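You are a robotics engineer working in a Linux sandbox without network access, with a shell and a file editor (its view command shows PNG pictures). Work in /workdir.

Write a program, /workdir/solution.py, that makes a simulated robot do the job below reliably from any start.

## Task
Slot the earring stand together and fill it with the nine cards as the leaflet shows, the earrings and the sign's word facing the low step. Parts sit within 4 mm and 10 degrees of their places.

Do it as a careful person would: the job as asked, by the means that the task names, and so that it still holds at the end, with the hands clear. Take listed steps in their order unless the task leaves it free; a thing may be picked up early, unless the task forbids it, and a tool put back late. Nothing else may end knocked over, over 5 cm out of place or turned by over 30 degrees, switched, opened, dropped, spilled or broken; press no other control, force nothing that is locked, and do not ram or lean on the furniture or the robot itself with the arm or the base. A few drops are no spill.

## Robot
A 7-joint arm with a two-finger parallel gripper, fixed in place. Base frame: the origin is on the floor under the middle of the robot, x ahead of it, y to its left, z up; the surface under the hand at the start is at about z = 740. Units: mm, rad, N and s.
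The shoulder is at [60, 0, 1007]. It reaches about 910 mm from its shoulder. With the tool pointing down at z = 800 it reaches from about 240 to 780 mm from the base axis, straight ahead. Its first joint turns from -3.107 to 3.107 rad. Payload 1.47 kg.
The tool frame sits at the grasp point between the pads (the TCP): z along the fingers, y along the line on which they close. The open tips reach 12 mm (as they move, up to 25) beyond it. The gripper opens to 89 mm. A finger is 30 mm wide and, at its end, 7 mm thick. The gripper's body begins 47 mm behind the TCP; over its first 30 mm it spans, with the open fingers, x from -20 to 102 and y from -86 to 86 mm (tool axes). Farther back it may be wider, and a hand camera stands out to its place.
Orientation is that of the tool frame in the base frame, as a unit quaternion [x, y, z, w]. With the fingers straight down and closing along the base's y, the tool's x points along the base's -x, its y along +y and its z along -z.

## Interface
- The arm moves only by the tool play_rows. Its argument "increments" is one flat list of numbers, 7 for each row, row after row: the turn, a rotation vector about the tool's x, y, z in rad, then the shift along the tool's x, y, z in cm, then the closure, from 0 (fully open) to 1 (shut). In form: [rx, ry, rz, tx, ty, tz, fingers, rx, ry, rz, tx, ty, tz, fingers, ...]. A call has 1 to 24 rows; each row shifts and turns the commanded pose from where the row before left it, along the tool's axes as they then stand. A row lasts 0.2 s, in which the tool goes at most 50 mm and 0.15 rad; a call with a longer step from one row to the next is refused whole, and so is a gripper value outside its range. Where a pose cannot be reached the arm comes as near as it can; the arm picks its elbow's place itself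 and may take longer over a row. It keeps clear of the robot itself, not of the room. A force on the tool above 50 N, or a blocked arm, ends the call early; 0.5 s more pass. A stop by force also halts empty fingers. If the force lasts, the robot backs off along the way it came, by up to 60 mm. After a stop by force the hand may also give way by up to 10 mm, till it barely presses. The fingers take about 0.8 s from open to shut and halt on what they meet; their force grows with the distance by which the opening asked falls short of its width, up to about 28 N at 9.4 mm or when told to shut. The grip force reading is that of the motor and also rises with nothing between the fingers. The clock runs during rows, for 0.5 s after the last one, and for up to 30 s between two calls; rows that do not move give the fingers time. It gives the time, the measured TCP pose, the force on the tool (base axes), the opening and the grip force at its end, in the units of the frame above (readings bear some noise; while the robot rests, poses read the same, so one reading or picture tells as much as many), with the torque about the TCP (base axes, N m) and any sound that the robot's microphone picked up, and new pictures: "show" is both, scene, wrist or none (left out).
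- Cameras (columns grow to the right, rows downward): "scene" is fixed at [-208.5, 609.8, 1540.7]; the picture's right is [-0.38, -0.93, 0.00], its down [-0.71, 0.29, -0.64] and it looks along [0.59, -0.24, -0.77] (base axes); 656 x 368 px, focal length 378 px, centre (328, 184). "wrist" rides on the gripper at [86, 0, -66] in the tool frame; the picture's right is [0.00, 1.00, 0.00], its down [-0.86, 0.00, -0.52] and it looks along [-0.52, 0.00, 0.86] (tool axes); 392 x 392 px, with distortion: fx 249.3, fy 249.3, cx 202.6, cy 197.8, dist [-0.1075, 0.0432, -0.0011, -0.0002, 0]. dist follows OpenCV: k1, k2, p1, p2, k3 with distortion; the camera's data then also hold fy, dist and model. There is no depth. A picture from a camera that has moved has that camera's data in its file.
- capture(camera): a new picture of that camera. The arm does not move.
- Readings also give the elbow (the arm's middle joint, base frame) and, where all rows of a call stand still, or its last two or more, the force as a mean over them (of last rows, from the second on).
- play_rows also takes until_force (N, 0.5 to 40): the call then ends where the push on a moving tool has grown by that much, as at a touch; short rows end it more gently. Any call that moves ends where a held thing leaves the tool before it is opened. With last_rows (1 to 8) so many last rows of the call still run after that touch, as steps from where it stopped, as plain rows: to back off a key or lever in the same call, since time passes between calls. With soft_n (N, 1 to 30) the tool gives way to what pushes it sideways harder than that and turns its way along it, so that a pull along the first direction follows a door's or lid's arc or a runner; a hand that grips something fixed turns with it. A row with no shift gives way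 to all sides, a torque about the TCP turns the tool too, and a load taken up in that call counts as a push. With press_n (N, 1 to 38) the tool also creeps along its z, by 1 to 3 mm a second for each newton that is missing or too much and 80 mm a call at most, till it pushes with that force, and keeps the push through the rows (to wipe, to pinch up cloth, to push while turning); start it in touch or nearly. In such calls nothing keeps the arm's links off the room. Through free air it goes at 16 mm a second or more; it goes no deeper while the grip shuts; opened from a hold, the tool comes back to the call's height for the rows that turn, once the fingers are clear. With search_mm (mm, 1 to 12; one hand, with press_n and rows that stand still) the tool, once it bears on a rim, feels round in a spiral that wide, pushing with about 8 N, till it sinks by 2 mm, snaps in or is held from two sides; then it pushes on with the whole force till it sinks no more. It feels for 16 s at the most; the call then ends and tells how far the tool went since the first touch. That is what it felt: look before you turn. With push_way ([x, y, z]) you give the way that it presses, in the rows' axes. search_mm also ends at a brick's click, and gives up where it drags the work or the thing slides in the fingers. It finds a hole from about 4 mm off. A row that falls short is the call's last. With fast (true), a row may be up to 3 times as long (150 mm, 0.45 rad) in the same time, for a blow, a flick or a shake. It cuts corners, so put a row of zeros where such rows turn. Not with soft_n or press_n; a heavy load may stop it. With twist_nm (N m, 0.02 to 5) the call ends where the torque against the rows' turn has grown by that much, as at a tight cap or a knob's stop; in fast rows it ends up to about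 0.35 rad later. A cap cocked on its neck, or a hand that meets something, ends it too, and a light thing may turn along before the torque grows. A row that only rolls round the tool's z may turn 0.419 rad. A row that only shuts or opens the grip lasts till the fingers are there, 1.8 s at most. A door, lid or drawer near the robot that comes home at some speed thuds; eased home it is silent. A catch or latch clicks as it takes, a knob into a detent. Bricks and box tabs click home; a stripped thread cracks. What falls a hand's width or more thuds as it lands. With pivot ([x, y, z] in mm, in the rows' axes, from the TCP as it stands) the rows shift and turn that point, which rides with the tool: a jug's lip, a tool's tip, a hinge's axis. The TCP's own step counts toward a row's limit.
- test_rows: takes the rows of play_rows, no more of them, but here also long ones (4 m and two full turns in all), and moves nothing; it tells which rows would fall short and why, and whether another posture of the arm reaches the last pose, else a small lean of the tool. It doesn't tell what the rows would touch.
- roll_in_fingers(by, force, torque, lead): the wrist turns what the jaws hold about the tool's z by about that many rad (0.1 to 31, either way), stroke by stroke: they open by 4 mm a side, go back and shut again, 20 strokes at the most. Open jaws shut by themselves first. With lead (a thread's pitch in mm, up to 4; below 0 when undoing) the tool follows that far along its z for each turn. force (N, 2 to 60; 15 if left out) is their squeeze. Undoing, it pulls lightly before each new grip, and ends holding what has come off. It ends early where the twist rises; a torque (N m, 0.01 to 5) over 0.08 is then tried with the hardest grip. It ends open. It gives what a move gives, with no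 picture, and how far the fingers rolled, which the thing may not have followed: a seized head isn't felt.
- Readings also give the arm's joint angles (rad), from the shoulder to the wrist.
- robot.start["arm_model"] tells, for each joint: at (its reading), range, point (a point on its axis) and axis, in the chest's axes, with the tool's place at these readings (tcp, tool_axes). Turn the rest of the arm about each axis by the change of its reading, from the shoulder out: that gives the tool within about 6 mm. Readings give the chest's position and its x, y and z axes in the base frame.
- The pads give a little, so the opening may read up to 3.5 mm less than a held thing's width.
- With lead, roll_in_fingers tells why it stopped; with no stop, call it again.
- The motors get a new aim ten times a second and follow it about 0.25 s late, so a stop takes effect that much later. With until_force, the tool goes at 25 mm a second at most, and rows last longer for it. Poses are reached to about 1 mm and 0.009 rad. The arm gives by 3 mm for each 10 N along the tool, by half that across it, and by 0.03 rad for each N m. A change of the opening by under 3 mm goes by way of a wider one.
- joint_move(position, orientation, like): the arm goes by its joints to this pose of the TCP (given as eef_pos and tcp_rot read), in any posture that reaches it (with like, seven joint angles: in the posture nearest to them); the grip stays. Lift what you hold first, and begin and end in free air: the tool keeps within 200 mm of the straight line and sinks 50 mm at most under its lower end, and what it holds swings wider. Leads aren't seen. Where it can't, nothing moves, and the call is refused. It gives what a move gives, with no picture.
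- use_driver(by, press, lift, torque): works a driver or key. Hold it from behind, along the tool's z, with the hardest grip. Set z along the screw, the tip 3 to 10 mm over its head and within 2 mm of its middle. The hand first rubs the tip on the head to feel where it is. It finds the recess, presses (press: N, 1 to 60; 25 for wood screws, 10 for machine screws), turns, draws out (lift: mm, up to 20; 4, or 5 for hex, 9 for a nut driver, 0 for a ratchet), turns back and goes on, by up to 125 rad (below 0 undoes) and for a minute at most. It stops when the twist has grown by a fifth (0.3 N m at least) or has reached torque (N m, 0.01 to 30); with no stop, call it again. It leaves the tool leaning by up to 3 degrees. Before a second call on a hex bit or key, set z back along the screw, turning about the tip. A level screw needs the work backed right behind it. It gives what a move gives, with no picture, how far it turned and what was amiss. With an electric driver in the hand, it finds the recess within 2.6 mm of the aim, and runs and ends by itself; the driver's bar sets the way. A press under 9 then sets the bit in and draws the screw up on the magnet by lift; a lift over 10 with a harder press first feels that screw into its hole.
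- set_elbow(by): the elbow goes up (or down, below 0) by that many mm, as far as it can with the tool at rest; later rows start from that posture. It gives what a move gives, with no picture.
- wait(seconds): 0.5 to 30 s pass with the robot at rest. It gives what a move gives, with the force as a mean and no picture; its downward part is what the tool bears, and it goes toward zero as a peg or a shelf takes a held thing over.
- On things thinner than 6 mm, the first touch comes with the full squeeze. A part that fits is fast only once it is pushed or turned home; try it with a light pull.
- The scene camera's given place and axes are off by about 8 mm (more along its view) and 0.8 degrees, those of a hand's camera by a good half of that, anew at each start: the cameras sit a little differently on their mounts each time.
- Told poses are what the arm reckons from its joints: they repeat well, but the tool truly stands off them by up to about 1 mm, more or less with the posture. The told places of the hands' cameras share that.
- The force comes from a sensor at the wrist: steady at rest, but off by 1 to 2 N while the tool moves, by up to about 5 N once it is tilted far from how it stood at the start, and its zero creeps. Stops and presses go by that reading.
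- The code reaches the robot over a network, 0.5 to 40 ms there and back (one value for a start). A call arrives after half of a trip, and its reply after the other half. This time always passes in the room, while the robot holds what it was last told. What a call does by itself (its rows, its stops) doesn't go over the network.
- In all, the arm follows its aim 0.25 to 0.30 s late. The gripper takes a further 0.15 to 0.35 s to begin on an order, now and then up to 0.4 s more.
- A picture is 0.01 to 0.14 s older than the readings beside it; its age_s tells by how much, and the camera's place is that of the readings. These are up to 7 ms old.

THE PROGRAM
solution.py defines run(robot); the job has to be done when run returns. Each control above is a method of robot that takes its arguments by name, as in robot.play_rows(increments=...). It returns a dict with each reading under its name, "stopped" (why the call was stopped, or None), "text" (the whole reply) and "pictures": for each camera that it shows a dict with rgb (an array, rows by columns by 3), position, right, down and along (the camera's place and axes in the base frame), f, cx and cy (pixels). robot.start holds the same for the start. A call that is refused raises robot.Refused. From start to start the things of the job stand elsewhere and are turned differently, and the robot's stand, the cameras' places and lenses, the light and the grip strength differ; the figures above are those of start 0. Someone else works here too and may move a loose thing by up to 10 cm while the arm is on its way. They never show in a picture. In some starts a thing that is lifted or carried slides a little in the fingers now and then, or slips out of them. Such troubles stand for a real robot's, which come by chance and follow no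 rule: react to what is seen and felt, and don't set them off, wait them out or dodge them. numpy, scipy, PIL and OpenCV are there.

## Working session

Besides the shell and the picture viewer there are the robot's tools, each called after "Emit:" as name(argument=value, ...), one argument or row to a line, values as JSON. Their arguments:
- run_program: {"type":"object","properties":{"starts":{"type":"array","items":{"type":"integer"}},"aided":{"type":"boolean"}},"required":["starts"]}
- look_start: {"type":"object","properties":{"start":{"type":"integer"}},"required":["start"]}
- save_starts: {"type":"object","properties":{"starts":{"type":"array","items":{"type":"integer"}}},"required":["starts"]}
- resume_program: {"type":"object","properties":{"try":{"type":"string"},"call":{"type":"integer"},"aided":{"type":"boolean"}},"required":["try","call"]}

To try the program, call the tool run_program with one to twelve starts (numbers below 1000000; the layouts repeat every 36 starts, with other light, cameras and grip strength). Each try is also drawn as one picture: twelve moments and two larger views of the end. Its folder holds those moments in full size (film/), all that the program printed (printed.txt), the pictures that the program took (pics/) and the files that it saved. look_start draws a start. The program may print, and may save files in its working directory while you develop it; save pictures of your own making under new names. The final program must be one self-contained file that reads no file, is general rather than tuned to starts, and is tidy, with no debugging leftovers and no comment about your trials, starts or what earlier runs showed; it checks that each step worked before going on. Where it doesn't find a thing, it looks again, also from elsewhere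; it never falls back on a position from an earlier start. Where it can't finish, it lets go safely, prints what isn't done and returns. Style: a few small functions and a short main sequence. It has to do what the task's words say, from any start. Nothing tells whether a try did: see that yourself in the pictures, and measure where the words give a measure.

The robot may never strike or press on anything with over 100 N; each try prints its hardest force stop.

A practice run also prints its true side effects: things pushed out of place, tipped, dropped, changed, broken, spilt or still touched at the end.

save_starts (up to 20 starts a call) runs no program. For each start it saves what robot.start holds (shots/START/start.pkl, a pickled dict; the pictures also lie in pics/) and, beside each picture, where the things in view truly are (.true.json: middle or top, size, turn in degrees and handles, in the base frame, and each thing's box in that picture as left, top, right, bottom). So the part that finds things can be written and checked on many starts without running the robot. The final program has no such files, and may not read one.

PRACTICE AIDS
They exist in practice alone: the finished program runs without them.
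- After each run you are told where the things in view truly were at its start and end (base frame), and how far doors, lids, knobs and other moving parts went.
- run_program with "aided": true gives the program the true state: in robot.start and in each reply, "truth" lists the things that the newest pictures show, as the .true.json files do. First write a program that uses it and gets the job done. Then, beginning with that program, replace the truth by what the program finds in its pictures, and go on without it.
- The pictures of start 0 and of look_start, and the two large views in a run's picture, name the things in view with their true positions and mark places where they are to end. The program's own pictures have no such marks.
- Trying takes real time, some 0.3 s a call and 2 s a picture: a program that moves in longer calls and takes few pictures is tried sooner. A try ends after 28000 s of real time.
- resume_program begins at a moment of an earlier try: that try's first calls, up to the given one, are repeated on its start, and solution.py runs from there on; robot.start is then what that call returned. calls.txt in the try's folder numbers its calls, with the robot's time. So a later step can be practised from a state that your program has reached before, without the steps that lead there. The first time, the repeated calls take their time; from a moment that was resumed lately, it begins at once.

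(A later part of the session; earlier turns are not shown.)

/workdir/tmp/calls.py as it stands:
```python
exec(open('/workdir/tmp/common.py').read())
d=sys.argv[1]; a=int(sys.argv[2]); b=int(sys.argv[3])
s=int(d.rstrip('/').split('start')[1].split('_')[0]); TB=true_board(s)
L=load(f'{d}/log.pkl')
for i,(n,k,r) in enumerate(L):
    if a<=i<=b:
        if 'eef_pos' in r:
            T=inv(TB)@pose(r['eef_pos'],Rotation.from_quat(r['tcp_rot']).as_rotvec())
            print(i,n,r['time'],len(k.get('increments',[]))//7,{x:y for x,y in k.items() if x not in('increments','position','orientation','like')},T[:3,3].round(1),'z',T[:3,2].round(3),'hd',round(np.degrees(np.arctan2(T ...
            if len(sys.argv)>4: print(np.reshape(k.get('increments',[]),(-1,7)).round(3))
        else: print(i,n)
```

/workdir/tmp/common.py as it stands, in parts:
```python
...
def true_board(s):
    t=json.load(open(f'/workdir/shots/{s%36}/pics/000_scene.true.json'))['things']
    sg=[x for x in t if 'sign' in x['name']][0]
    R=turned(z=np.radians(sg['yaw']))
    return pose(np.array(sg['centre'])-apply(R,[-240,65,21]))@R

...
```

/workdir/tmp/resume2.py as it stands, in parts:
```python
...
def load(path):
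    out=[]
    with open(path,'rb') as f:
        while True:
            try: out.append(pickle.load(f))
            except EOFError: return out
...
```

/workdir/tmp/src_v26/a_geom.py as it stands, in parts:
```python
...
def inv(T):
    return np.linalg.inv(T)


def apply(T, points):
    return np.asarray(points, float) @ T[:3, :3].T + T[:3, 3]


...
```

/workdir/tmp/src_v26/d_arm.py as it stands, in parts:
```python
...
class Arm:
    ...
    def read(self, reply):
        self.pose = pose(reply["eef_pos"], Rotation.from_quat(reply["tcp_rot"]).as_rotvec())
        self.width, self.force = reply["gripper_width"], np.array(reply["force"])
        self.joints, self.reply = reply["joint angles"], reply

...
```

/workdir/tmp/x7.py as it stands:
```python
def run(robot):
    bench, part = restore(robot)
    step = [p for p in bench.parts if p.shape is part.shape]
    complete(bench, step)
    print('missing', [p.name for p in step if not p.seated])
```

```bash
cd /workdir && python tmp/calls.py runs/031_start66 38 64
```

```text
38 play_rows 1534.3 1 {} [-261.9    1.   187.5] z [ 0.066  0.107 -0.992] hd -156.8 F [-1.1, 0.2, 0.2] M [0.01, -0.16, 0.0] w 88.8 0.0 
39 capture
40 play_rows 1539.7 24 {} [-235.2  -32.5  187.1] z [-0.252  0.046 -0.967] hd 75.8 F [-1.0, 0.0, 0.3] M [0.0, -0.16, -0.06] w 88.8 0.0 
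41 play_rows 1543.9 18 {} [-217.7  -54.5  172.1] z [ 0.086  0.45  -0.889] hd -6.4 F [-1.4, 0.1, 0.2] M [0.03, -0.18, -0.02] w 88.8 0.0 
42 capture
43 play_rows 1559.3 5 {} [-217.8  -54.5  172.3] z [ 0.086  0.45  -0.889] hd -6.4 F [-1.3, 0.1, 0.4] M [0.02, -0.14, -0.03] w 57.9 0.1 
44 play_rows 1564.7 24 {} [-229.4    3.5  172.3] z [-0.116 -0.075 -0.99 ] hd 125.8 F [-1.0, 0.1, 0.1] M [0.01, -0.17, -0.04] w 57.9 0.1 
45 play_rows 1568.5 16 {} [-237.8   32.4   56.7] z [ 0.006 -0.006 -1.   ] hd 179.8 F [-1.1, 0.1, 0.2] M [0.01, -0.16, 0.0] w 57.9 0.0 
46 capture
47 play_rows 1569.5 2 {} [-238.7   32.9   56.7] z [ 0.006 -0.006 -1.   ] hd 179.8 F [-1.0, 0.1, 0.1] M [0.01, -0.16, 0.0] w 57.9 0.0 
48 play_rows 1571.9 9 {'until_force': 5} [-238.2   32.9   26.5] z [ 0.006 -0.006 -1.   ] hd 179.8 F [-1.2, 0.2, 0.2] M [0.01, -0.18, 0.0] w 57.9 0.1 
49 play_rows 1573.8 5 {} [-238.3   32.9   26.8] z [ 0.006 -0.006 -1.   ] hd 179.8 F [-1.0, 0.5, 0.1] M [-0.03, -0.16, 0.0] w 41.3 24.9 
50 play_rows 1575.8 7 {'until_force': 15} [-238.5   33.3   46.8] z [ 0.006 -0.006 -1.   ] hd 179.8 F [-1.3, 0.1, -0.3] M [0.01, -0.19, 0.0] w 41.3 24.7 
51 play_rows 1579.2 14 {} [-247.3 -150.6   58.5] z [ 0.001  0.004 -1.   ] hd 179.9 F [3.8, -1.8, 3.4] M [-0.06, -0.13, 0.09] w 41.3 24.0 
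52 play_rows 1580.6 10 {'until_force': 2.5} [-248.7 -152.2   56.1] z [ 0.     0.003 -1.   ] hd 179.9 F [1.6, 1.3, -0.3] M [0.03, -0.23, -0.02] w 41.3 24.4 stopped in row 5: the force on the tool changed by as much a
53 play_rows 1582.8 5 {} [-249.4 -154.7   55.6] z [ 0.     0.003 -1.   ] hd 179.9 F [0.2, 0.1, 0.3] M [0.0, -0.15, 0.02] w 57.6 0.0 
54 play_rows 1584.6 6 {} [-249.1 -154.4   95.4] z [ 0.     0.003 -1.   ] hd 179.8 F [-1.3, 0.1, 0.0] M [0.02, -0.2, -0.01] w 57.9 0.0 
55 play_rows 1586.5 5 {} [-249.7 -155.2   95.1] z [ 0.     0.003 -1.   ] hd 179.8 F [-1.2, 0.1, -0.1] M [0.02, -0.18, 0.0] w 88.8 0.1 
56 play_rows 1591.9 24 {} [-250.2 -147.6  200.7] z [-0.     0.126 -0.992] hd 90.0 F [-1.1, 0.0, 0.0] M [0.03, -0.17, -0.02] w 88.8 0.0 
57 capture
58 play_rows 1597.3 24 {} [-283.7 -177.9  194.9] z [ 0.063  0.107 -0.992] hd -156.8 F [-0.9, 0.1, 0.1] M [0.03, -0.13, 0.01] w 88.8 0.1 
59 play_rows 1598.1 1 {} [-283.7 -177.9  195.2] z [ 0.063  0.107 -0.992] hd -156.8 F [-1.0, 0.1, 0.0] M [0.03, -0.14, 0.0] w 88.8 0.1 
60 capture
61 play_rows 1602.7 20 {} [-206.9 -187.9  191.3] z [-0.183  0.095 -0.978] hd -66.2 F [-1.0, 0.2, 0.0] M [0.0, -0.16, -0.04] w 88.8 0.0 
62 capture
63 play_rows 1615.5 5 {} [-206.9 -187.9  191.4] z [-0.183  0.095 -0.978] hd -66.2 F [-1.1, 0.2, 0.0] M [0.0, -0.17, -0.05] w 12.5 0.1 
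64 play_rows 1616.5 2 {} [-206.9 -187.9  191.4] z [-0.183  0.095 -0.978] hd -66.2 F [-1.1, 0.1, -0.1] M [0.0, -0.18, -0.05] w 12.5 0.0 
```

```bash
cd /workdir && cat tmp/common.py; cat tmp/resume2.py; cat > tmp/tr.py <<'E'
exec(open('/workdir/tmp/common.py').read())
d=sys.argv[1]
s=int(d.rstrip('/').split('start')[1].split('_')[0]); TB=true_board(s)
L=load(f'{d}/log.pkl')
for i in map(int,sys.argv[2:]):
    r=L[i][2]
    print(i,L[i][0])
    for x in r.get('truth',[]):
        print('   ',x['name'][:28].ljust(28),apply(inv(TB),x.get('centre',x.get('top',[0,0,0]))).round(1),x.get('tilt'))
E
python tmp/tr.py runs/031_start66 46 57
```

```text
import pickle,time,json,glob,sys,os
exec(''.join(open(f).read() for f in sorted(glob.glob('/workdir/src/[a-y]_*.py'))))
np.set_printoptions(suppress=True,linewidth=200)
def true_board(s):
    t=json.load(open(f'/workdir/shots/{s%36}/pics/000_scene.true.json'))['things']
    sg=[x for x in t if 'sign' in x['name']][0]
    R=turned(z=np.radians(sg['yaw']))
    return pose(np.array(sg['centre'])-apply(R,[-240,65,21]))@R

def load(path):
    out=[]
    with open(path,'rb') as f:
        while True:
            try: out.append(pickle.load(f))
            except EOFError: break
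    return out
def views_of(L,mount=np.eye(4)):
    out=[]
    for i,(n,k,r) in enumerate(L):
        if 'eef_pos' in r: last=r
        if r.get('pictures') and 'wrist' in r['pictures']:
            T=pose(last['eef_pos'],Rotation.from_quat(last['tcp_rot']).as_rotvec())
            v=View(r['pictures']['wrist'],mount,T,last['gripper_width']); v.tool=T; v.call=i; v.truth=r.get('truth'); v.width=last['gripper_width']; out.append(v)
    return out
def draw(v,items,sc=1.7,blocks=None,flip=True):
    im=cv2.resize(v.rgb[...,::-1].astype('u1'),None,fx=sc,fy=sc,interpolation=cv2.INTER_CUBIC)
    for it in items:
        shape,T=it[:2]; col=it[2] if len(it)>2 else (0,0,255)
        bl=np.concatenate([np.zeros((0,5,3))]+[solids(o[1],o[0].boxes) for o in items if o is not it]) if blocks is None else blocks
        for u in Trace(v,shape,T,bl,2).uv: cv2.circle(im,tuple(np.rint(((u+.5)*sc-.5)*16).astype(int)),12,col,-1,cv2.LINE_AA,4)
    return np.ascontiguousarray(im[::-1,::-1]) if flip else im
def sheet(ims,nc,path='tmp/v.png'):
    ims=list(ims)
    while len(ims)%nc: ims.append(ims[0]*0)
    cv2.imwrite(path,np.vstack([np.hstack(ims[i:i+nc]) for i in range(0,len(ims),nc)]))
SH={'BASE':BASE,'SIDE':SIDE,'RAIL':RAIL,'SIGN':SIGN,'CARD':CARD,'BOARD':BOARD}
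_cache={}
def run_data(d):
    if d not in _cache:
        _cache.clear()
        L=load(f'{d}/log.pkl'); F=load(f'{d}/fits.pkl')
        for f in F:
            f['sh']=SH.get(f['shape']) or Shape([f['geom'][0]],f['geom'][1])
        _cache[d]=(L,F)
    return _cache[d]
def view_at(L,i,P=None):
    last=[r for n,k,r in L[:i+1] if 'eef_pos' in r][-1]
    T=pose(last['eef_pos'],Rotation.from_quat(last['tcp_rot']).as_rotvec())
    v=View(L[i][2]['pictures']['wrist'],np.eye(4),T,last['gripper_width']); v.tool=T; v.call=i; v.truth=L[i][2].get('truth'); v.width=last['gripper_width']
    if P is not None: v.pose=P
    return v
import re
def note(*a):
    if VERBOSE: print('   ',*a)
VERBOSE=False
K = np.array([1, 1, 1, 57.3, 57.3, 57.3])
class FakeRobot:
    def __init__(s,start): s.start=start
def bench_at(d,L,statefile):
    st=pickle.load(open(statefile,'rb')); b=Bench(FakeRobot(L[0][2])); b.arm.mount=st['mount']; b.mat=st['mat']
    for p,(T,seated,last) in zip(b.parts,st['parts']): p.pose,p.seated,p.last_seen=T,seated,last
    b.arm.read([r for n,k,r in L[:st['n']+1] if 'eef_pos' in r][-1]); b.arm.aim=b.arm.pose
    return b,st['n']
def falls(dirs):
    for d in dirs:
        L=load(d+'/log.pkl')
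        for l in open(d+'/notes.txt'):
            m=re.match(r'(\d+) FALLEN (.*?) \[(.*?)\] (\S+) (\S+) (\[.*\])',l)
            if not m: continue
            n=int(m[1]); sf=[f for f in glob.glob(f'{d}/state_*_{m[2].replace(" ","_")}.pkl')]
            sf=max(sf,key=lambda f:int(f.split('state_')[1].split('_')[0]))
            b,n0=bench_at(d,L,sf); part=[p for p in b.parts if p.name==m[2]][0]
            if part.pose is not None: part.last_seen,part.pose=part.pose,None
            V=views_of(L,b.arm.mount)
            yield dict(tag=f'{d.split("start")[1]}:{n0}',bench=b,part=part,far=[v for v in V if v.call<=n][-2:],near=[v for v in V if v.call>n][:3],centre=np.array(eval(m[6])),yaw=float(m[4]),tilt=float(m[5]),dir=d,n=n0)
def state_at(d,n):
    L,F=run_data(d); st=[s for s in load(d+'/states.pkl') if s['n']<=n][-1]
    b=Bench(FakeRobot(L[0][2])); b.arm.mount=st['mount']; b.mat=st['mat']
    for p,v in zip(b.parts,st['parts']): p.pose,p.seated,p.last_seen,p.face_seen=v
    b.arm.read([r for _,k,r in L[:st['n']+1] if 'eef_pos' in r][-1]); b.arm.aim=b.arm.pose
    return b,[p for p in b.parts if p.name==st['name']][0],st['n']
# usage: resume2.py DIR n [script] -> solution that goes on from the first put_in state at or after call n
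import sys,glob,pickle,base64
def load(path):
    out=[]
    with open(path,'rb') as f:
        while True:
            try: out.append(pickle.load(f))
            except EOFError: return out
d='runs/'+sys.argv[1]; st=[s for s in load(d+'/states.pkl') if s['n']>=int(sys.argv[2]) and s['at']=='put_in'][0]
src=''.join(open(x).read() for x in sorted(glob.glob('src/*.py')))
src+=f'''
import pickle as _pk, base64 as _b64
def restore(robot):
    st = _pk.loads(_b64.b64decode({base64.b64encode(pickle.dumps(st))!r}))
    robot.start = dict(robot.start); robot.start.setdefault('arm_model', {pickle.load(open(d+'/log.pkl','rb'))[2]['arm_model']!r})
    b = Bench(robot); b.arm.mount, b.mat, b.arm.closure = st['mount'], st['mat'], st['closure']
    for p, v in zip(b.parts, st['parts']): p.pose, p.seated, p.last_seen, p.face_seen = v
    return b, [p for p in b.parts if p.name == st['name']][0]
'''+open(sys.argv[3] if len(sys.argv)>3 else 'tmp/x7.py').read()+open('tmp/dbg.py').read()
open('solution.py','w').write(src); print(sys.argv[1],st['n'],st['name'])
46 capture
    stepped side                 [-86.   0.  99.] 0
    stepped side                 [84.  1. 99.] 0
    slotted rail                 [ -1. -52.  43.] 0
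    red disc earring card        [-55. -58.  71.] 9
    teal disc earring card       [ -1. -58.  71.] 9
    yellow disc earring card     [ 53. -58.  71.] 9
    slotted rail                 [ 0. -8. 77.] 0
    teal drop earring card       [-55. -15. 105.] 9
    yellow drop earring card     [  0. -14. 105.] 9
    red drop earring card        [ 53. -14. 105.] 9
    slotted rail                 [  0.  36. 111.] 0
    yellow bar earring card      [-54.  30. 139.] 9
    red bar earring card         [ -1.  30. 139.] 9
    teal bar earring card        [-250.  -47.   33.] 11
    earrings sign                [-240.   33.    2.] 90
    earring stand board          [  0. -25.   1.] 0
57 capture
    stepped side                 [-105. -100.   99.] 0
    stepped side                 [ 61. -66.  99.] 0
    slotted rail                 [ -12. -135.   43.] 0
    red disc earring card        [ -63. -152.   71.] 9
    teal disc earring card       [ -11. -141.   71.] 9
    yellow disc earring card     [  43. -131.   71.] 9
    slotted rail                 [-20. -92.  77.] 0
    teal drop earring card       [ -72. -109.  105.] 9
    yellow drop earring card     [-19. -98. 105.] 9
    red drop earring card        [ 34. -88. 105.] 9
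    slotted rail                 [-28. -49. 111.] 0
    yellow bar earring card      [-80. -66. 139.] 9
    red bar earring card         [-27. -55. 139.] 9
    teal bar earring card        [-255. -194.   30.] 43
    earrings sign                [-250. -148.   13.] 74
    earring stand base           [-22. -84.   9.] 0
```

```bash
cd /workdir && for d in runs/0*; do if [ -f $d/printed.txt ]; then n=$(grep -c "SLIP" $d/notes.txt 2>/dev/null); echo "$d forced=$n calls=$(wc -l < $d/calls.txt) :: $(grep -v '^ *$' $d/printed.txt | grep -E 'slipped|Not done|complete|moved|missed|met some|not go|not sit|stopped' | sort | uniq -c | sort -rn | head -4 | tr -s ' ' | tr '\n' ';' | cut -c1-150)"; fi; done | tail -75
```

```text
runs/008_start14 forced= calls=23 :: 
runs/008_start17 forced= calls=23 :: 
runs/008_start24 forced= calls=23 :: 
runs/008_start28 forced= calls=23 :: 
runs/008_start29 forced= calls=16 ::  1 <run_path>.Trouble: the arm was stopped on its way; 1 raise Trouble("the arm was stopped on its way");
runs/008_start31 forced= calls=23 :: 
runs/008_start35 forced= calls=23 :: 
runs/008_start5 forced= calls=18 ::  1 <run_path>.Trouble: the arm was stopped on its way; 1 raise Trouble("the arm was stopped on its way");
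runs/008_start6 forced= calls=16 ::  1 <run_path>.Trouble: the arm was stopped on its way; 1 raise Trouble("the arm was stopped on its way");
runs/008_start9 forced= calls=23 :: 
runs/009_start8 forced=0 calls=28 ::  1 <run_path>.Trouble: the arm was stopped on its way; 1 raise Trouble("the arm was stopped on its way");
runs/010_start12 forced=0 calls=214 :: 
runs/010_start15 forced=0 calls=210 :: 
runs/010_start22 forced=0 calls=214 :: 
runs/011_start0 forced=0 calls=180 ::  1 Not done: yellow drop, teal drop, teal bar, red bar, yellow bar, sign;
runs/011_start13 forced=0 calls=165 ::  1 Not done: teal disc, red disc, red drop, yellow drop, teal drop, teal bar, red bar, yellow bar, sign;
runs/011_start22 forced=0 calls=131 ::  1 Not done: teal disc, red disc, red drop, yellow drop, teal drop, teal bar, red bar, yellow bar, sign;
runs/011_start8 forced=0 calls=151 ::  1 Not done: red drop, yellow drop, teal drop, teal bar, red bar, yellow bar, sign;
runs/012_start1 forced=0 calls=260 ::  1 The stand is complete.;
runs/012_start14 forced=0 calls=230 ::  1 The stand is complete.;
runs/012_start17 forced=0 calls=202 ::  1 yellow drop: the arm was stopped on its way; 1 Not done: yellow drop, teal drop, teal bar, red bar, yellow bar, sign;
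runs/012_start20 forced=0 calls=245 ::  1 red drop: the arm was stopped on its way; 1 Not done: red drop, yellow drop, teal drop, teal bar, red bar, yellow bar, sign;
runs/012_start24 forced=0 calls=156 ::  4 top rail: the arm was stopped on its way; 1 Not done: top rail, yellow disc, teal disc, red disc, red drop, yellow drop, teal drop, teal bar, red b
runs/012_start31 forced=0 calls=261 ::  1 The stand is complete.;
runs/012_start6 forced=0 calls=394 ::  3 teal bar: it did not go in; 1 Not done: teal bar, red bar, yellow bar, sign;
runs/012_start9 forced=0 calls=234 ::  1 The stand is complete.;
runs/013_start15 forced= calls=38 :: 
runs/014_start16 forced=0 calls=260 ::  1 The stand is complete.;
runs/014_start18 forced=0 calls=291 ::  1 The stand is complete.;
runs/014_start2 forced=0 calls=235 ::  1 The stand is complete.;
runs/014_start23 forced=0 calls=294 ::  1 The stand is complete.;
runs/014_start24 forced=0 calls=291 ::  1 teal bar: the arm was stopped on its way; 1 Not done: teal bar;
runs/014_start27 forced=0 calls=113 ::  1 Not done: low rail, middle rail, top rail, yellow disc, teal disc, red disc, red drop, yellow drop, teal drop, teal bar, red bar, yellow bar, sign;
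runs/014_start3 forced=0 calls=232 ::  1 The stand is complete.;
runs/014_start4 forced=0 calls=233 ::  1 The stand is complete.;
runs/014_start5 forced=0 calls=263 ::  1 The stand is complete.;
runs/014_start7 forced=0 calls=255 ::  1 The stand is complete.;
runs/015_start44 forced=5 calls=289 ::  1 yellow disc: the arm was stopped on its way; 1 yellow bar: the arm was stopped on its way; 1 teal drop: the arm was stopped on its way; 1 teal disc
runs/015_start46 forced=5 calls=287 ::  1 yellow drop: the arm was stopped on its way; 1 yellow disc: the arm was stopped on its way; 1 teal bar: the arm was stopped on its way; 1 sign: the
runs/015_start48 forced=5 calls=301 ::  1 yellow drop: the arm was stopped on its way; 1 teal disc: the arm was stopped on its way; 1 sign: the arm was stopped on its way; 1 red drop: the a
runs/015_start57 forced=5 calls=285 ::  1 yellow drop: the arm was stopped on its way; 1 teal bar: the arm was stopped on its way; 1 sign: the arm was stopped on its way; 1 red drop: the ar
runs/016_start58 forced=1 calls=46 ::  1 left side: the arm was stopped on its way; 1 Not done: left side, right side, low rail, middle rail, top rail, yellow disc, teal disc, red disc, re
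runs/016_start59 forced=1 calls=133 ::  1 left side: the arm was stopped on its way; 1 left side: it did not go in; 1 Not done: left side, right side, low rail, middle rail, top rail, yello
runs/016_start60 forced=1 calls=68 ::  1 left side: the arm was stopped on its way; 1 Not done: left side, right side, low rail, middle rail, top rail, yellow disc, teal disc, red disc, re
runs/016_start61 forced=1 calls=63 ::  1 right side: the arm was stopped on its way; 1 Not done: right side, low rail, middle rail, top rail, yellow disc, teal disc, red disc, red drop, ye
runs/016_start62 forced=1 calls=63 ::  1 right side: the arm was stopped on its way; 1 Not done: right side, low rail, middle rail, top rail, yellow disc, teal disc, red disc, red drop, ye
runs/016_start63 forced=1 calls=46 ::  1 left side: the arm was stopped on its way; 1 Not done: left side, right side, low rail, middle rail, top rail, yellow disc, teal disc, red disc, re
runs/017_start44 forced=0 calls=132 :: 
runs/018_start44 forced=0 calls=306 :: 
runs/019_start44 forced=0 calls=306 :: 
runs/020_start10 forced=0 calls=341 ::  1 yellow bar: the arm was stopped on its way; 1 top rail: the arm was stopped on its way; 1 The stand is complete.;
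runs/020_start11 forced=0 calls=233 ::  1 The stand is complete.;
runs/020_start19 forced=0 calls=412 ::  1 Not done: right side, low rail, middle rail, top rail, yellow disc, teal disc, red disc, red drop, yellow drop, teal drop, teal bar, red bar, yello
runs/020_start21 forced=0 calls=262 ::  1 The stand is complete.;
runs/020_start25 forced=0 calls=499 ::  1 right side: it did not go in; 1 left side: the arm was stopped on its way; 1 Not done: left side, right side, low rail, middle rail, top rail, yell
runs/020_start26 forced=0 calls=285 ::  1 Not done: top rail, teal bar, red bar, yellow bar;
runs/021_start25 forced= calls=110 :: 
runs/022_start58 forced=0 calls=111 :: 
runs/023_start19 forced=0 calls=276 ::  1 The stand is complete.;
runs/023_start26 forced=0 calls=388 ::  1 left side: it did not go in; 1 The stand is complete.;
runs/023_start30 forced=0 calls=253 ::  1 The stand is complete.;
runs/023_start32 forced=0 calls=263 ::  1 The stand is complete.;
runs/024_start33 forced=0 calls=398 ::  1 The stand is complete.;
runs/024_start34 forced=0 calls=1403 ::  12 yellow bar: the fingers missed it; 9 red bar: the fingers missed it; 3 teal bar: the arm was stopped on its way; 3 red bar: the arm was stopped on
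runs/024_start35 forced=0 calls=372 ::  1 top rail: the fingers missed it; 1 The stand is complete.;
runs/025_start46 forced=0 calls=181 :: 
runs/026_start46 forced=0 calls=240 :: 
runs/027_start46 forced=0 calls=286 :: 
runs/028_start64 forced=3 calls=1278 ::  11 teal bar: the fingers missed it; 10 red disc: the fingers missed it; 9 yellow bar: the fingers missed it; 2 yellow bar: it slipped out;
runs/028_start65 forced=3 calls=686 ::  11 sign: the fingers met something; 1 yellow drop: it slipped out; 1 teal bar: it slipped out; 1 sign: it slipped out;
runs/028_start66 forced=3 calls=804 ::  5 sign: the fingers missed it; 1 teal disc: the fingers missed it; 1 teal disc: it slipped out; 1 sign: it slipped out;
runs/028_start67 forced=3 calls=985 ::  1 teal drop: the fingers missed it; 1 teal drop: it slipped out; 1 teal bar: the fingers met something; 1 sign: it slipped out;
runs/029_start67 forced=0 calls=877 ::  4 teal bar: the fingers met something; 3 teal drop: the arm was stopped on its way; 2 teal drop: the fingers missed it; 2 teal drop: the fingers met 
runs/030_start64 forced=0 calls=519 ::  5 red disc: the fingers missed it; 1 teal bar: the fingers met something; 1 red disc: the fingers met something;
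runs/031_start66 forced=0 calls=875 ::  8 sign: the fingers met something; 1 sign: the fingers missed it;
```

```bash
cd /workdir && for d in runs/01[0-4]* runs/020* runs/023* runs/024*; do grep -H -iE "left the tool|leaves|thud|slipp|no longer" $d/notes.txt | cut -c1-190 | head -3; done
```

```text
runs/010_start22/notes.txt:188    # play_rows 379.6 ['heard: thud'] | None
runs/012_start17/notes.txt:185    # play_rows 383.9 ['stopped in row 9: the held thing left the tool; the commanded pose is now the measured one']
runs/012_start20/notes.txt:228    # play_rows 423.6 ['heard: thud', 'stopped in row 12: the held thing left the tool; the commanded pose is now the measured one']
runs/012_start6/notes.txt:390    # play_rows 691.0 ['stopped in row 3: the held thing left the tool; the commanded pose is now the measured one']
runs/014_start24/notes.txt:233    # play_rows 487.4 ['stopped in row 7: the held thing left the tool; the commanded pose is now the measured one']
runs/020_start10/notes.txt:85    # play_rows 180.0 ['stopped in row 8: the held thing left the tool; the commanded pose is now the measured one']
runs/020_start10/notes.txt:263    # play_rows 508.6 ['heard: thud', 'stopped in row 13: the held thing left the tool; the commanded pose is now the measured one']
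runs/020_start25/notes.txt:31    # play_rows 75.1 ['stopped in row 11: the held thing left the tool; the commanded pose is now the measured one']
runs/024_start34/notes.txt:337    # play_rows 660.0 ['stopped in row 1: the held thing left the tool; the commanded pose is now the measured one']
runs/024_start34/notes.txt:407    # play_rows 838.8 ['heard: thud', 'stopped in row 18: the held thing left the tool; the commanded pose is now the measured one']
runs/024_start34/notes.txt:434    # play_rows 912.7 ['heard: thud', 'stopped in row 14: the held thing left the tool; the commanded pose is now the measured one']grep: runs/013_start15/notes.txt: No such file or directory
```

```bash
cd /workdir && grep -E "votes|spot|matches|TROUBLE| move |board " runs/029_start67/notes.txt | cut -c1-130 | head -60; cat tmp/show.py
```

```text
5   fit see_board BOARD 0.81 [-0.2  0.3  0.1 -0.   0.   0. ]
5   fit see_board BOARD 0.81 [ 0.   0.5  0.1 -0.   0.   0.1]
5 board 0.81 [-0.2  0.3  0.1 -0.   0.   0. ]
7 votes 0.72 [-242.  -32.   40.]
17 spot teal drop 0.43 [-480.  -57.   82.  -63.   60.   48.]
22 votes 0.54 [-41.  81.  24.]
29 spot teal drop 0.23 [  54.   38.   21.   63.   -9. -115.]
34 votes 0.58 [-227.  -32.  140.]
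41 spot teal drop 0.47 [-465.   42.  124.  102.   22.  -43.]
46 votes 0.31 [10. 57. 92.]
53 spot teal drop 0.36 [-479.  107.   73.   89.   25.  -28.]
53 TROUBLE it was not found
63 TROUBLE the fingers met something
71   fit see_board BOARD 0.81 [-0.2  0.1  0.2 -0.   0.  -0. ]
71   fit see_board BOARD 0.81 [-0.5 -0.2  0.2 -0.   0.   0.1]
71 board 0.81 [-0.2  0.1  0.2 -0.   0.  -0. ]
73 votes 0.56 [-241.  -34.   41.]
81 spot teal bar 0.39 [-459.   -2.   83.   97.    3.  -25.]
84 votes 0.27 [-34.  64.  78.]
93 spot teal bar 0.42 [-252.  -51.   56. -150.    2.  -18.]
96 votes 0.31 [-24.  22. 168.]
104 spot teal bar 0.51 [-245.  -26.   10.    9.   44. -173.]
104 matches teal bar [0. 0. 0. 0.] [0. 0. 0. 0. 0. 0. 0. 0. 0.] [ 0.07  0.    0.   -0.1 ]
104 move teal bar 0.04 2.0 0 [ 232.  -95.   39. -100.  100.  -43.]
110 TROUBLE the fingers met something
117   fit see_board BOARD 0.81 [-0.2  0.3  0.1 -0.   0.  -0. ]
117   fit see_board BOARD 0.8 [-1.  -0.1  0.1 -0.   0.   0.1]
117 board 0.81 [-0.2  0.3  0.1 -0.   0.  -0. ]
119 votes 0.42 [-243.  -35.   37.]
127 spot teal bar 0.46 [-431.  -11.  101.   89.   48.  -61.]
130 votes 0.65 [-26.  39. 127.]
137 spot teal bar 0.7 [-241.  -25.    1.   11.   -1.   -1.]
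137 matches teal bar [0. 0. 0. 0.] [0. 0. 0. 0. 0. 0. 0. 0. 0.] [ 0.  -0.1 -0.1  0. ]
137 move teal bar 0.04 2.0 0 [217. -95.   1. -37.  37. -84.]
146 TROUBLE the fingers met something
184   fit see_board BOARD 0.82 [-0.3  0.   0.1 -0.   0.   0. ]
184   fit see_board BOARD 0.82 [-0.4  0.2  0.1 -0.   0.   0.1]
184 board 0.82 [-0.3  0.   0.1 -0.   0.   0. ]
186 votes 0.76 [-247.  -32.   38.]
194 spot teal drop 0.44 [-466.   -2.   87.   50.  -93.   70.]
197 votes 0.65 [-11.  37. 140.]
205 spot teal drop 0.71 [-242.  -36.   56.    1.  179.   18.]
205 matches teal drop [0. 0. 0. 0.] [0. 0. 0. 0. 0. 0. 0. 0. 0.] [ 0.  -0.1 -0.1  0. ]
205 move teal drop 0.04 2.0 0 [273. -95.   1. -37. -37.  84.]
211 TROUBLE the fingers met something
218   fit see_board BOARD 0.81 [-0.2  0.2  0.2 -0.   0.  -0. ]
218   fit see_board BOARD 0.82 [-0.4  0.1  0.2 -0.   0.   0.1]
218 board 0.82 [-0.2  0.2  0.2 -0.   0.  -0. ]
220 votes 0.78 [-245.  -31.   43.]
228 spot teal drop 0.41 [-457.  -59.   83.  -83.  -32.  -56.]
231 votes 0.36 [-30.  37. 147.]
239 spot teal drop 0.48 [-242.  -25.   12.   14.   42. -174.]
244 votes 0.07 [-245.  -33.  135.]
246 votes 0.1 [ 448. -194.  119.]
246 TROUBLE it was not found
251   fit see_board BOARD 0.81 [-0.3  0.2  0.1 -0.   0.   0. ]
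251   fit see_board BOARD 0.81 [-0.9 -0.2  0.1 -0.   0.   0.1]
251 board 0.81 [-0.3  0.2  0.1 -0.   0.   0. ]
253 votes 0.82 [-244.  -32.   44.]
260 spot teal bar 0.37 [-245.  -45.   74. -151.    1.   -9.]
# usage: show.py scale ncols run:call[:n] ...
exec(open('/workdir/tmp/common.py').read())
sc=float(sys.argv[1]); nc=int(sys.argv[2]); ims=[]; d=None
for a in sys.argv[3:]:
    p=a.split(':')
    if p[0]: d=glob.glob(f'/workdir/runs/{p[0].replace("s","_start")}')[0]
    L,F=run_data(d); i=int(p[1])
    fs=[f for f in F if any(c==i for c,_ in f['views']) and f['who']!='find_mount']
    if len(p)>2: fs=[f for f in fs if f['shape'] in p[2].split(',')]
    P=dict(fs[-1]['views'])[i] if fs else None
    v=view_at(L,i,P); im=draw(v,[],sc,flip=False)
    best={}
    for f in fs:
        key=(f['shape'],tuple((f['T'][:3,3]/40).round()))
        if key not in best or f['score']>best[key]['score']: best[key]=f
    for f in best.values():
        col={'STAND':(0,255,0)}.get(f['shape'],(0,0,255) if f['score']>.5 else (255,0,255))
        for u in Trace(v,f['sh'],f['T'],f['blocks'],2).uv: cv2.circle(im,tuple(np.rint(((u+.5)*sc-.5)*16).astype(int)),12,col,-1,cv2.LINE_AA,4)
    cv2.putText(im,a,(5,20),0,.7,(0,0,255),2); ims.append(im)
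sheet(ims,nc,'/workdir/tmp/v.png')
```

```bash
cd /workdir && python tmp/calls.py runs/029_start67 1 30 | grep capture; python tmp/show.py 1.3 3 029s67:3 :5 :7 :12 :14 :17 2>&1 | tail -3
```

```text
3 capture
5 capture
7 capture
9 capture
12 capture
17 capture
22 capture
24 capture
26 capture
29 capture
    v=view_at(L,i,P); im=draw(v,[],sc,flip=False)
  File "<string>", line 49, in view_at
KeyError: 'wrist'
```

```bash
cd /workdir && python tmp/show.py 1.3 3 029s67:3 :5 :7 :9 :12 :17 2>&1 | tail -3; python tmp/tr.py runs/029_start67 17
```

```text
17 capture
    stepped side                 [-84.4   1.4  99. ] 0
    stepped side                 [85.3  1.4 99. ] 0
    slotted rail                 [ -0.3  36.  111. ] 0
    red disc earring card        [-55.4 -57.3  71. ] 9
    teal disc earring card       [ -0.3 -57.3  71. ] 9
    yellow disc earring card     [ 53.4 -57.3  71. ] 9
    slotted rail                 [-0.3 -7.8 77. ] 0
    teal drop earring card       [-240.7  -31.9   27. ] 11
    yellow drop earring card     [ -1.  -14.2 105. ] 9
    red drop earring card        [ 53.4 -13.5 105. ] 9
    slotted rail                 [ -0.3 -51.7  43. ] 0
    yellow bar earring card      [-250.6 -156.3   33. ] 11
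    red bar earring card         [-312.1 -101.9   33. ] 11
    teal bar earring card        [-249.9  -46.7   33. ] 11
    earrings sign                [-240.7   65.7   21. ] 0
    earring stand board          [ -0.3 -24.8   1. ] 0
```

View /workdir/tmp/v.png

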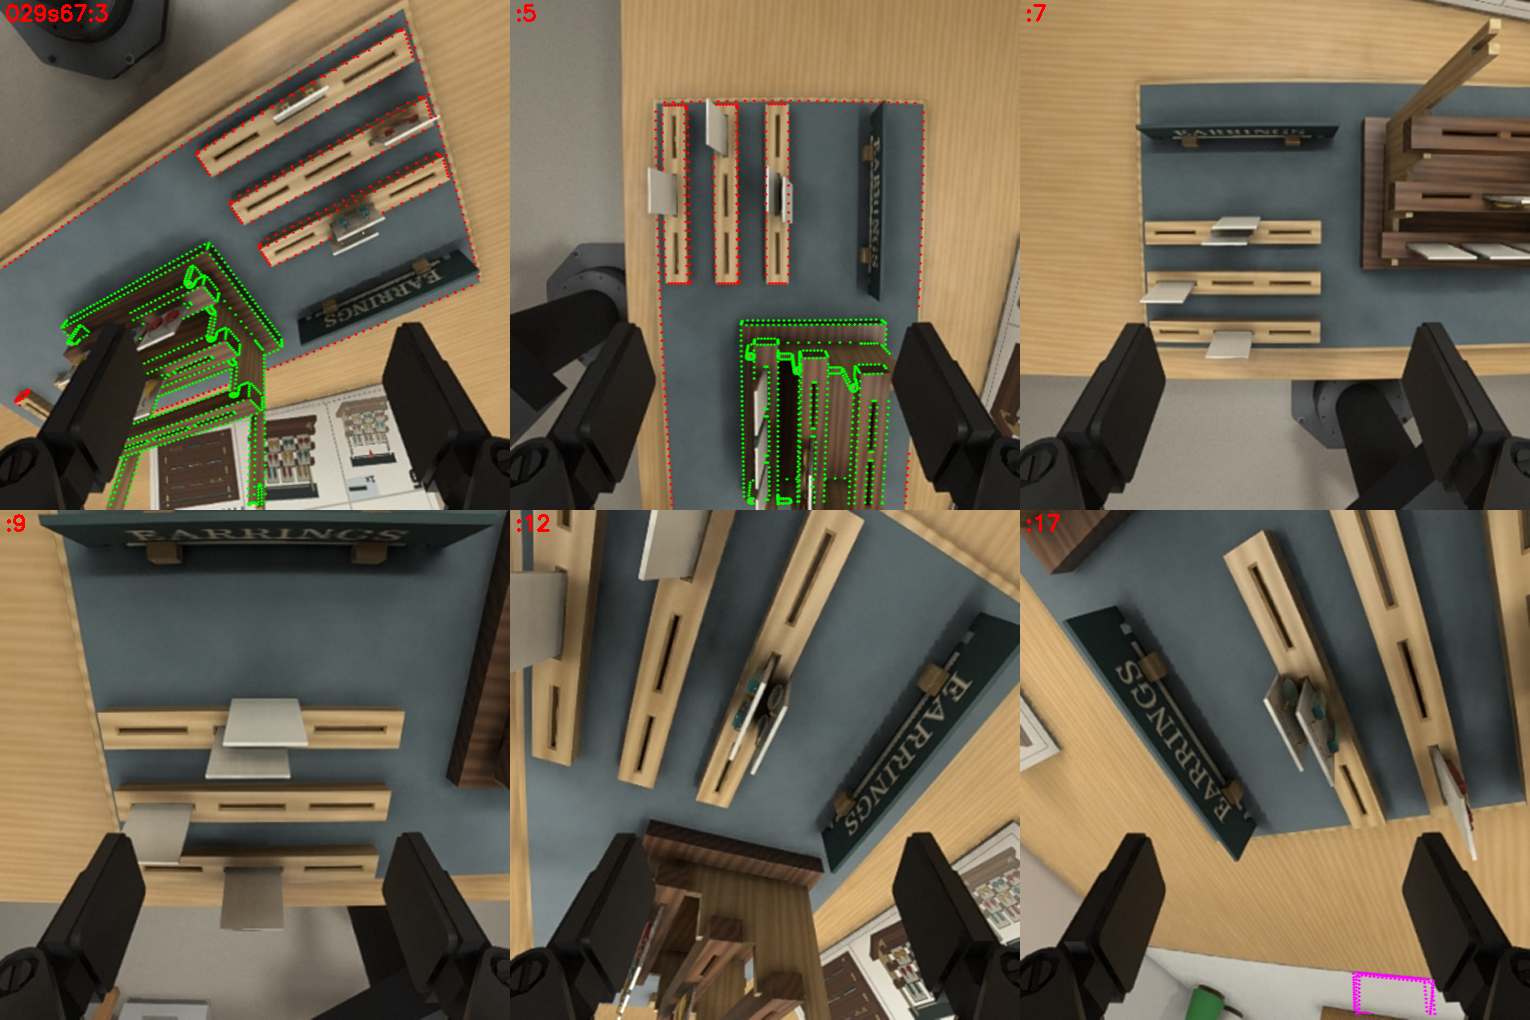

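```bash
cd /workdir && cat > tmp/t30.py <<'E'
exec(open('/workdir/tmp/common.py').read())
for d in sys.argv[1:]:
    s=int(d.split('start')[1]); TB=true_board(s); L=load(d+'/log.pkl')
    lines=open(d+'/notes.txt').read().split('\n'); held=None
    for l in lines:
        m=re.match(r'(\d+) gripped (.*?) \d',l)
        if m: held=m[2]
        m=re.match(r'(\d+) SLIP (.*?) (\d+) (\d+)',l) or re.match(r'(\d+) +# .*()row (\d+): the held thing left()',l)
        if not m: continue
        n=int(m[1]); name=m[2] or held
        if 'rail' in name or 'side' in name: print(d[5:],n,name,m[3]); continue
        x=None
        for k,_,r in L[n+1:]:
            c=[x for x in r.get('truth') or [] if name in x['name']]
            if c: x=c[0]; break
        print(d[5:],n,name.ljust(12),m[3],m[4],(apply(inv(TB),x['centre']).round().tolist(),x['tilt']) if x else None)
E
OMP_NUM_THREADS=1 python tmp/t30.py runs/012_start{17,20,6} runs/014_start24 runs/015_* runs/020_start{10,25} runs/024_start34 runs/028_*
```

```text
012_start17 185 yellow drop  9  ([-187.0, -190.0, -1.0], 117)
012_start20 228 red drop     12  ([-128.0, -58.0, 21.0], 86)
012_start6 390 teal bar     3  ([-250.0, -47.0, 33.0], 11)
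014_start24 233 teal bar     7  ([-248.0, -75.0, 17.0], 81)
015_start44 100 yellow disc  3 23 ([-311.0, -147.0, 17.0], 90)
015_start44 125 teal disc    0 15 ([-187.0, -66.0, 12.0], 90)
015_start44 187 teal drop    9 19 ([-135.0, -94.0, 7.0], 101)
015_start44 252 yellow bar   0 18 ([-266.0, -190.0, -1.0], 112)
015_start44 274 sign         6 23 ([-235.0, 30.0, 2.0], 90)
015_start46 102 yellow disc  1 22 ([-283.0, -202.0, -7.0], 104)
015_start46 141 red disc     9 15 ([-70.0, -43.0, 72.0], 51)
015_start46 177 yellow drop  8 17 ([-76.0, -55.0, 63.0], 90)
015_start46 216 teal bar     1 23 ([-228.0, -77.0, 14.0], 55)
015_start46 273 sign         3 23 ([-236.0, 59.0, 35.0], 0)
015_start48 125 teal disc    8 15 ([-55.0, -37.0, 72.0], 41)
015_start48 151 red disc     8 18 ([-93.0, -99.0, 9.0], 111)
015_start48 178 red drop     5 19 ([-155.0, -79.0, 14.0], 61)
015_start48 205 yellow drop  12 18 ([8.0, -39.0, 68.0], 86)
015_start48 287 sign         2 23 ([-241.0, 44.0, 11.0], 116)
015_start57 146 red drop     2 19 ([-190.0, -110.0, 16.0], 130)
015_start57 169 yellow drop  10 18 ([-41.0, -9.0, 21.0], 101)
015_start57 206 teal bar     12 22 ([-56.0, -31.0, 46.0], 16)
015_start57 230 red bar      9 23 ([-145.0, -55.0, 14.0], 90)
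015_start57 269 sign         6 23 ([-235.0, 54.0, 35.0], 0)
020_start10 85 top rail 8
020_start10 263 yellow bar   13  ([-232.0, -110.0, 17.0], 61)
020_start25 31 left side 11
024_start34 337 teal bar     1  ([-1.0, -159.0, 4.0], 90)
024_start34 407 red bar      18  ([-193.0, -12.0, 13.0], 109)
024_start34 434 red bar      14  ([-192.0, -23.0, 16.0], 116)
024_start34 544 yellow bar   8  ([245.0, -124.0, 4.0], 90)
024_start34 771 red bar      2  ([244.0, -118.0, 11.0], 90)
028_start64 153 top rail 7
028_start64 237 red disc     2 19 ([-250.0, -75.0, 17.0], 90)
028_start64 267 red disc     4  ([-244.0, -77.0, 17.0], 90)
028_start64 295 red disc     4  ([-249.0, -79.0, 17.0], 90)
028_start64 323 red disc     4  ([-253.0, -81.0, 17.0], 90)
028_start64 482 yellow bar   5 25 ([-251.0, -192.0, -1.0], 115)
028_start64 510 yellow bar   22  ([-29.0, -105.0, 9.0], 100)
028_start64 538 yellow bar   3  ([-38.0, -102.0, 9.0], 100)
028_start64 707 red disc     2  ([-262.0, -93.0, 17.0], 90)
028_start64 734 teal bar     3  ([-250.0, -38.0, 34.0], 11)
028_start64 792 teal bar     3  ([-250.0, -38.0, 34.0], 11)
028_start64 852 yellow bar   4  ([-58.0, -90.0, 9.0], 99)
028_start64 878 yellow bar   8  ([-75.0, -81.0, 9.0], 94)
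028_start64 1059 teal bar     3  ([-250.0, -38.0, 34.0], 11)
028_start64 1115 teal bar     3  ([-250.0, -38.0, 34.0], 11)
028_start64 1242 sign         2 23 ([-237.0, 61.0, 35.0], 0)
028_start65 198 yellow drop  3 21 ([-187.0, -158.0, 33.0], 11)
028_start65 254 teal bar     11 24 ([-170.0, -26.0, 13.0], 90)
028_start65 382 sign         7 23 ([-231.0, 25.0, 2.0], 90)
028_start66 151 teal disc    14 18 ([0.0, -59.0, 71.0], 9)
028_start66 347 red disc     8 19 ([-167.0, -90.0, 24.0], 28)
028_start66 613 sign         0 22 ([-239.0, 85.0, 12.0], 116)
028_start66 666 sign         3  ([-2.0, -115.0, 2.0], 90)
028_start66 752 sign         2  ([2.0, -102.0, 2.0], 90)
028_start67 303 teal drop    7 22 ([-241.0, -32.0, 27.0], 11)
028_start67 441 red bar      5 24 ([-312.0, -102.0, 33.0], 11)
028_start67 952 sign         3 23 ([-231.0, 47.0, 21.0], 0)
```

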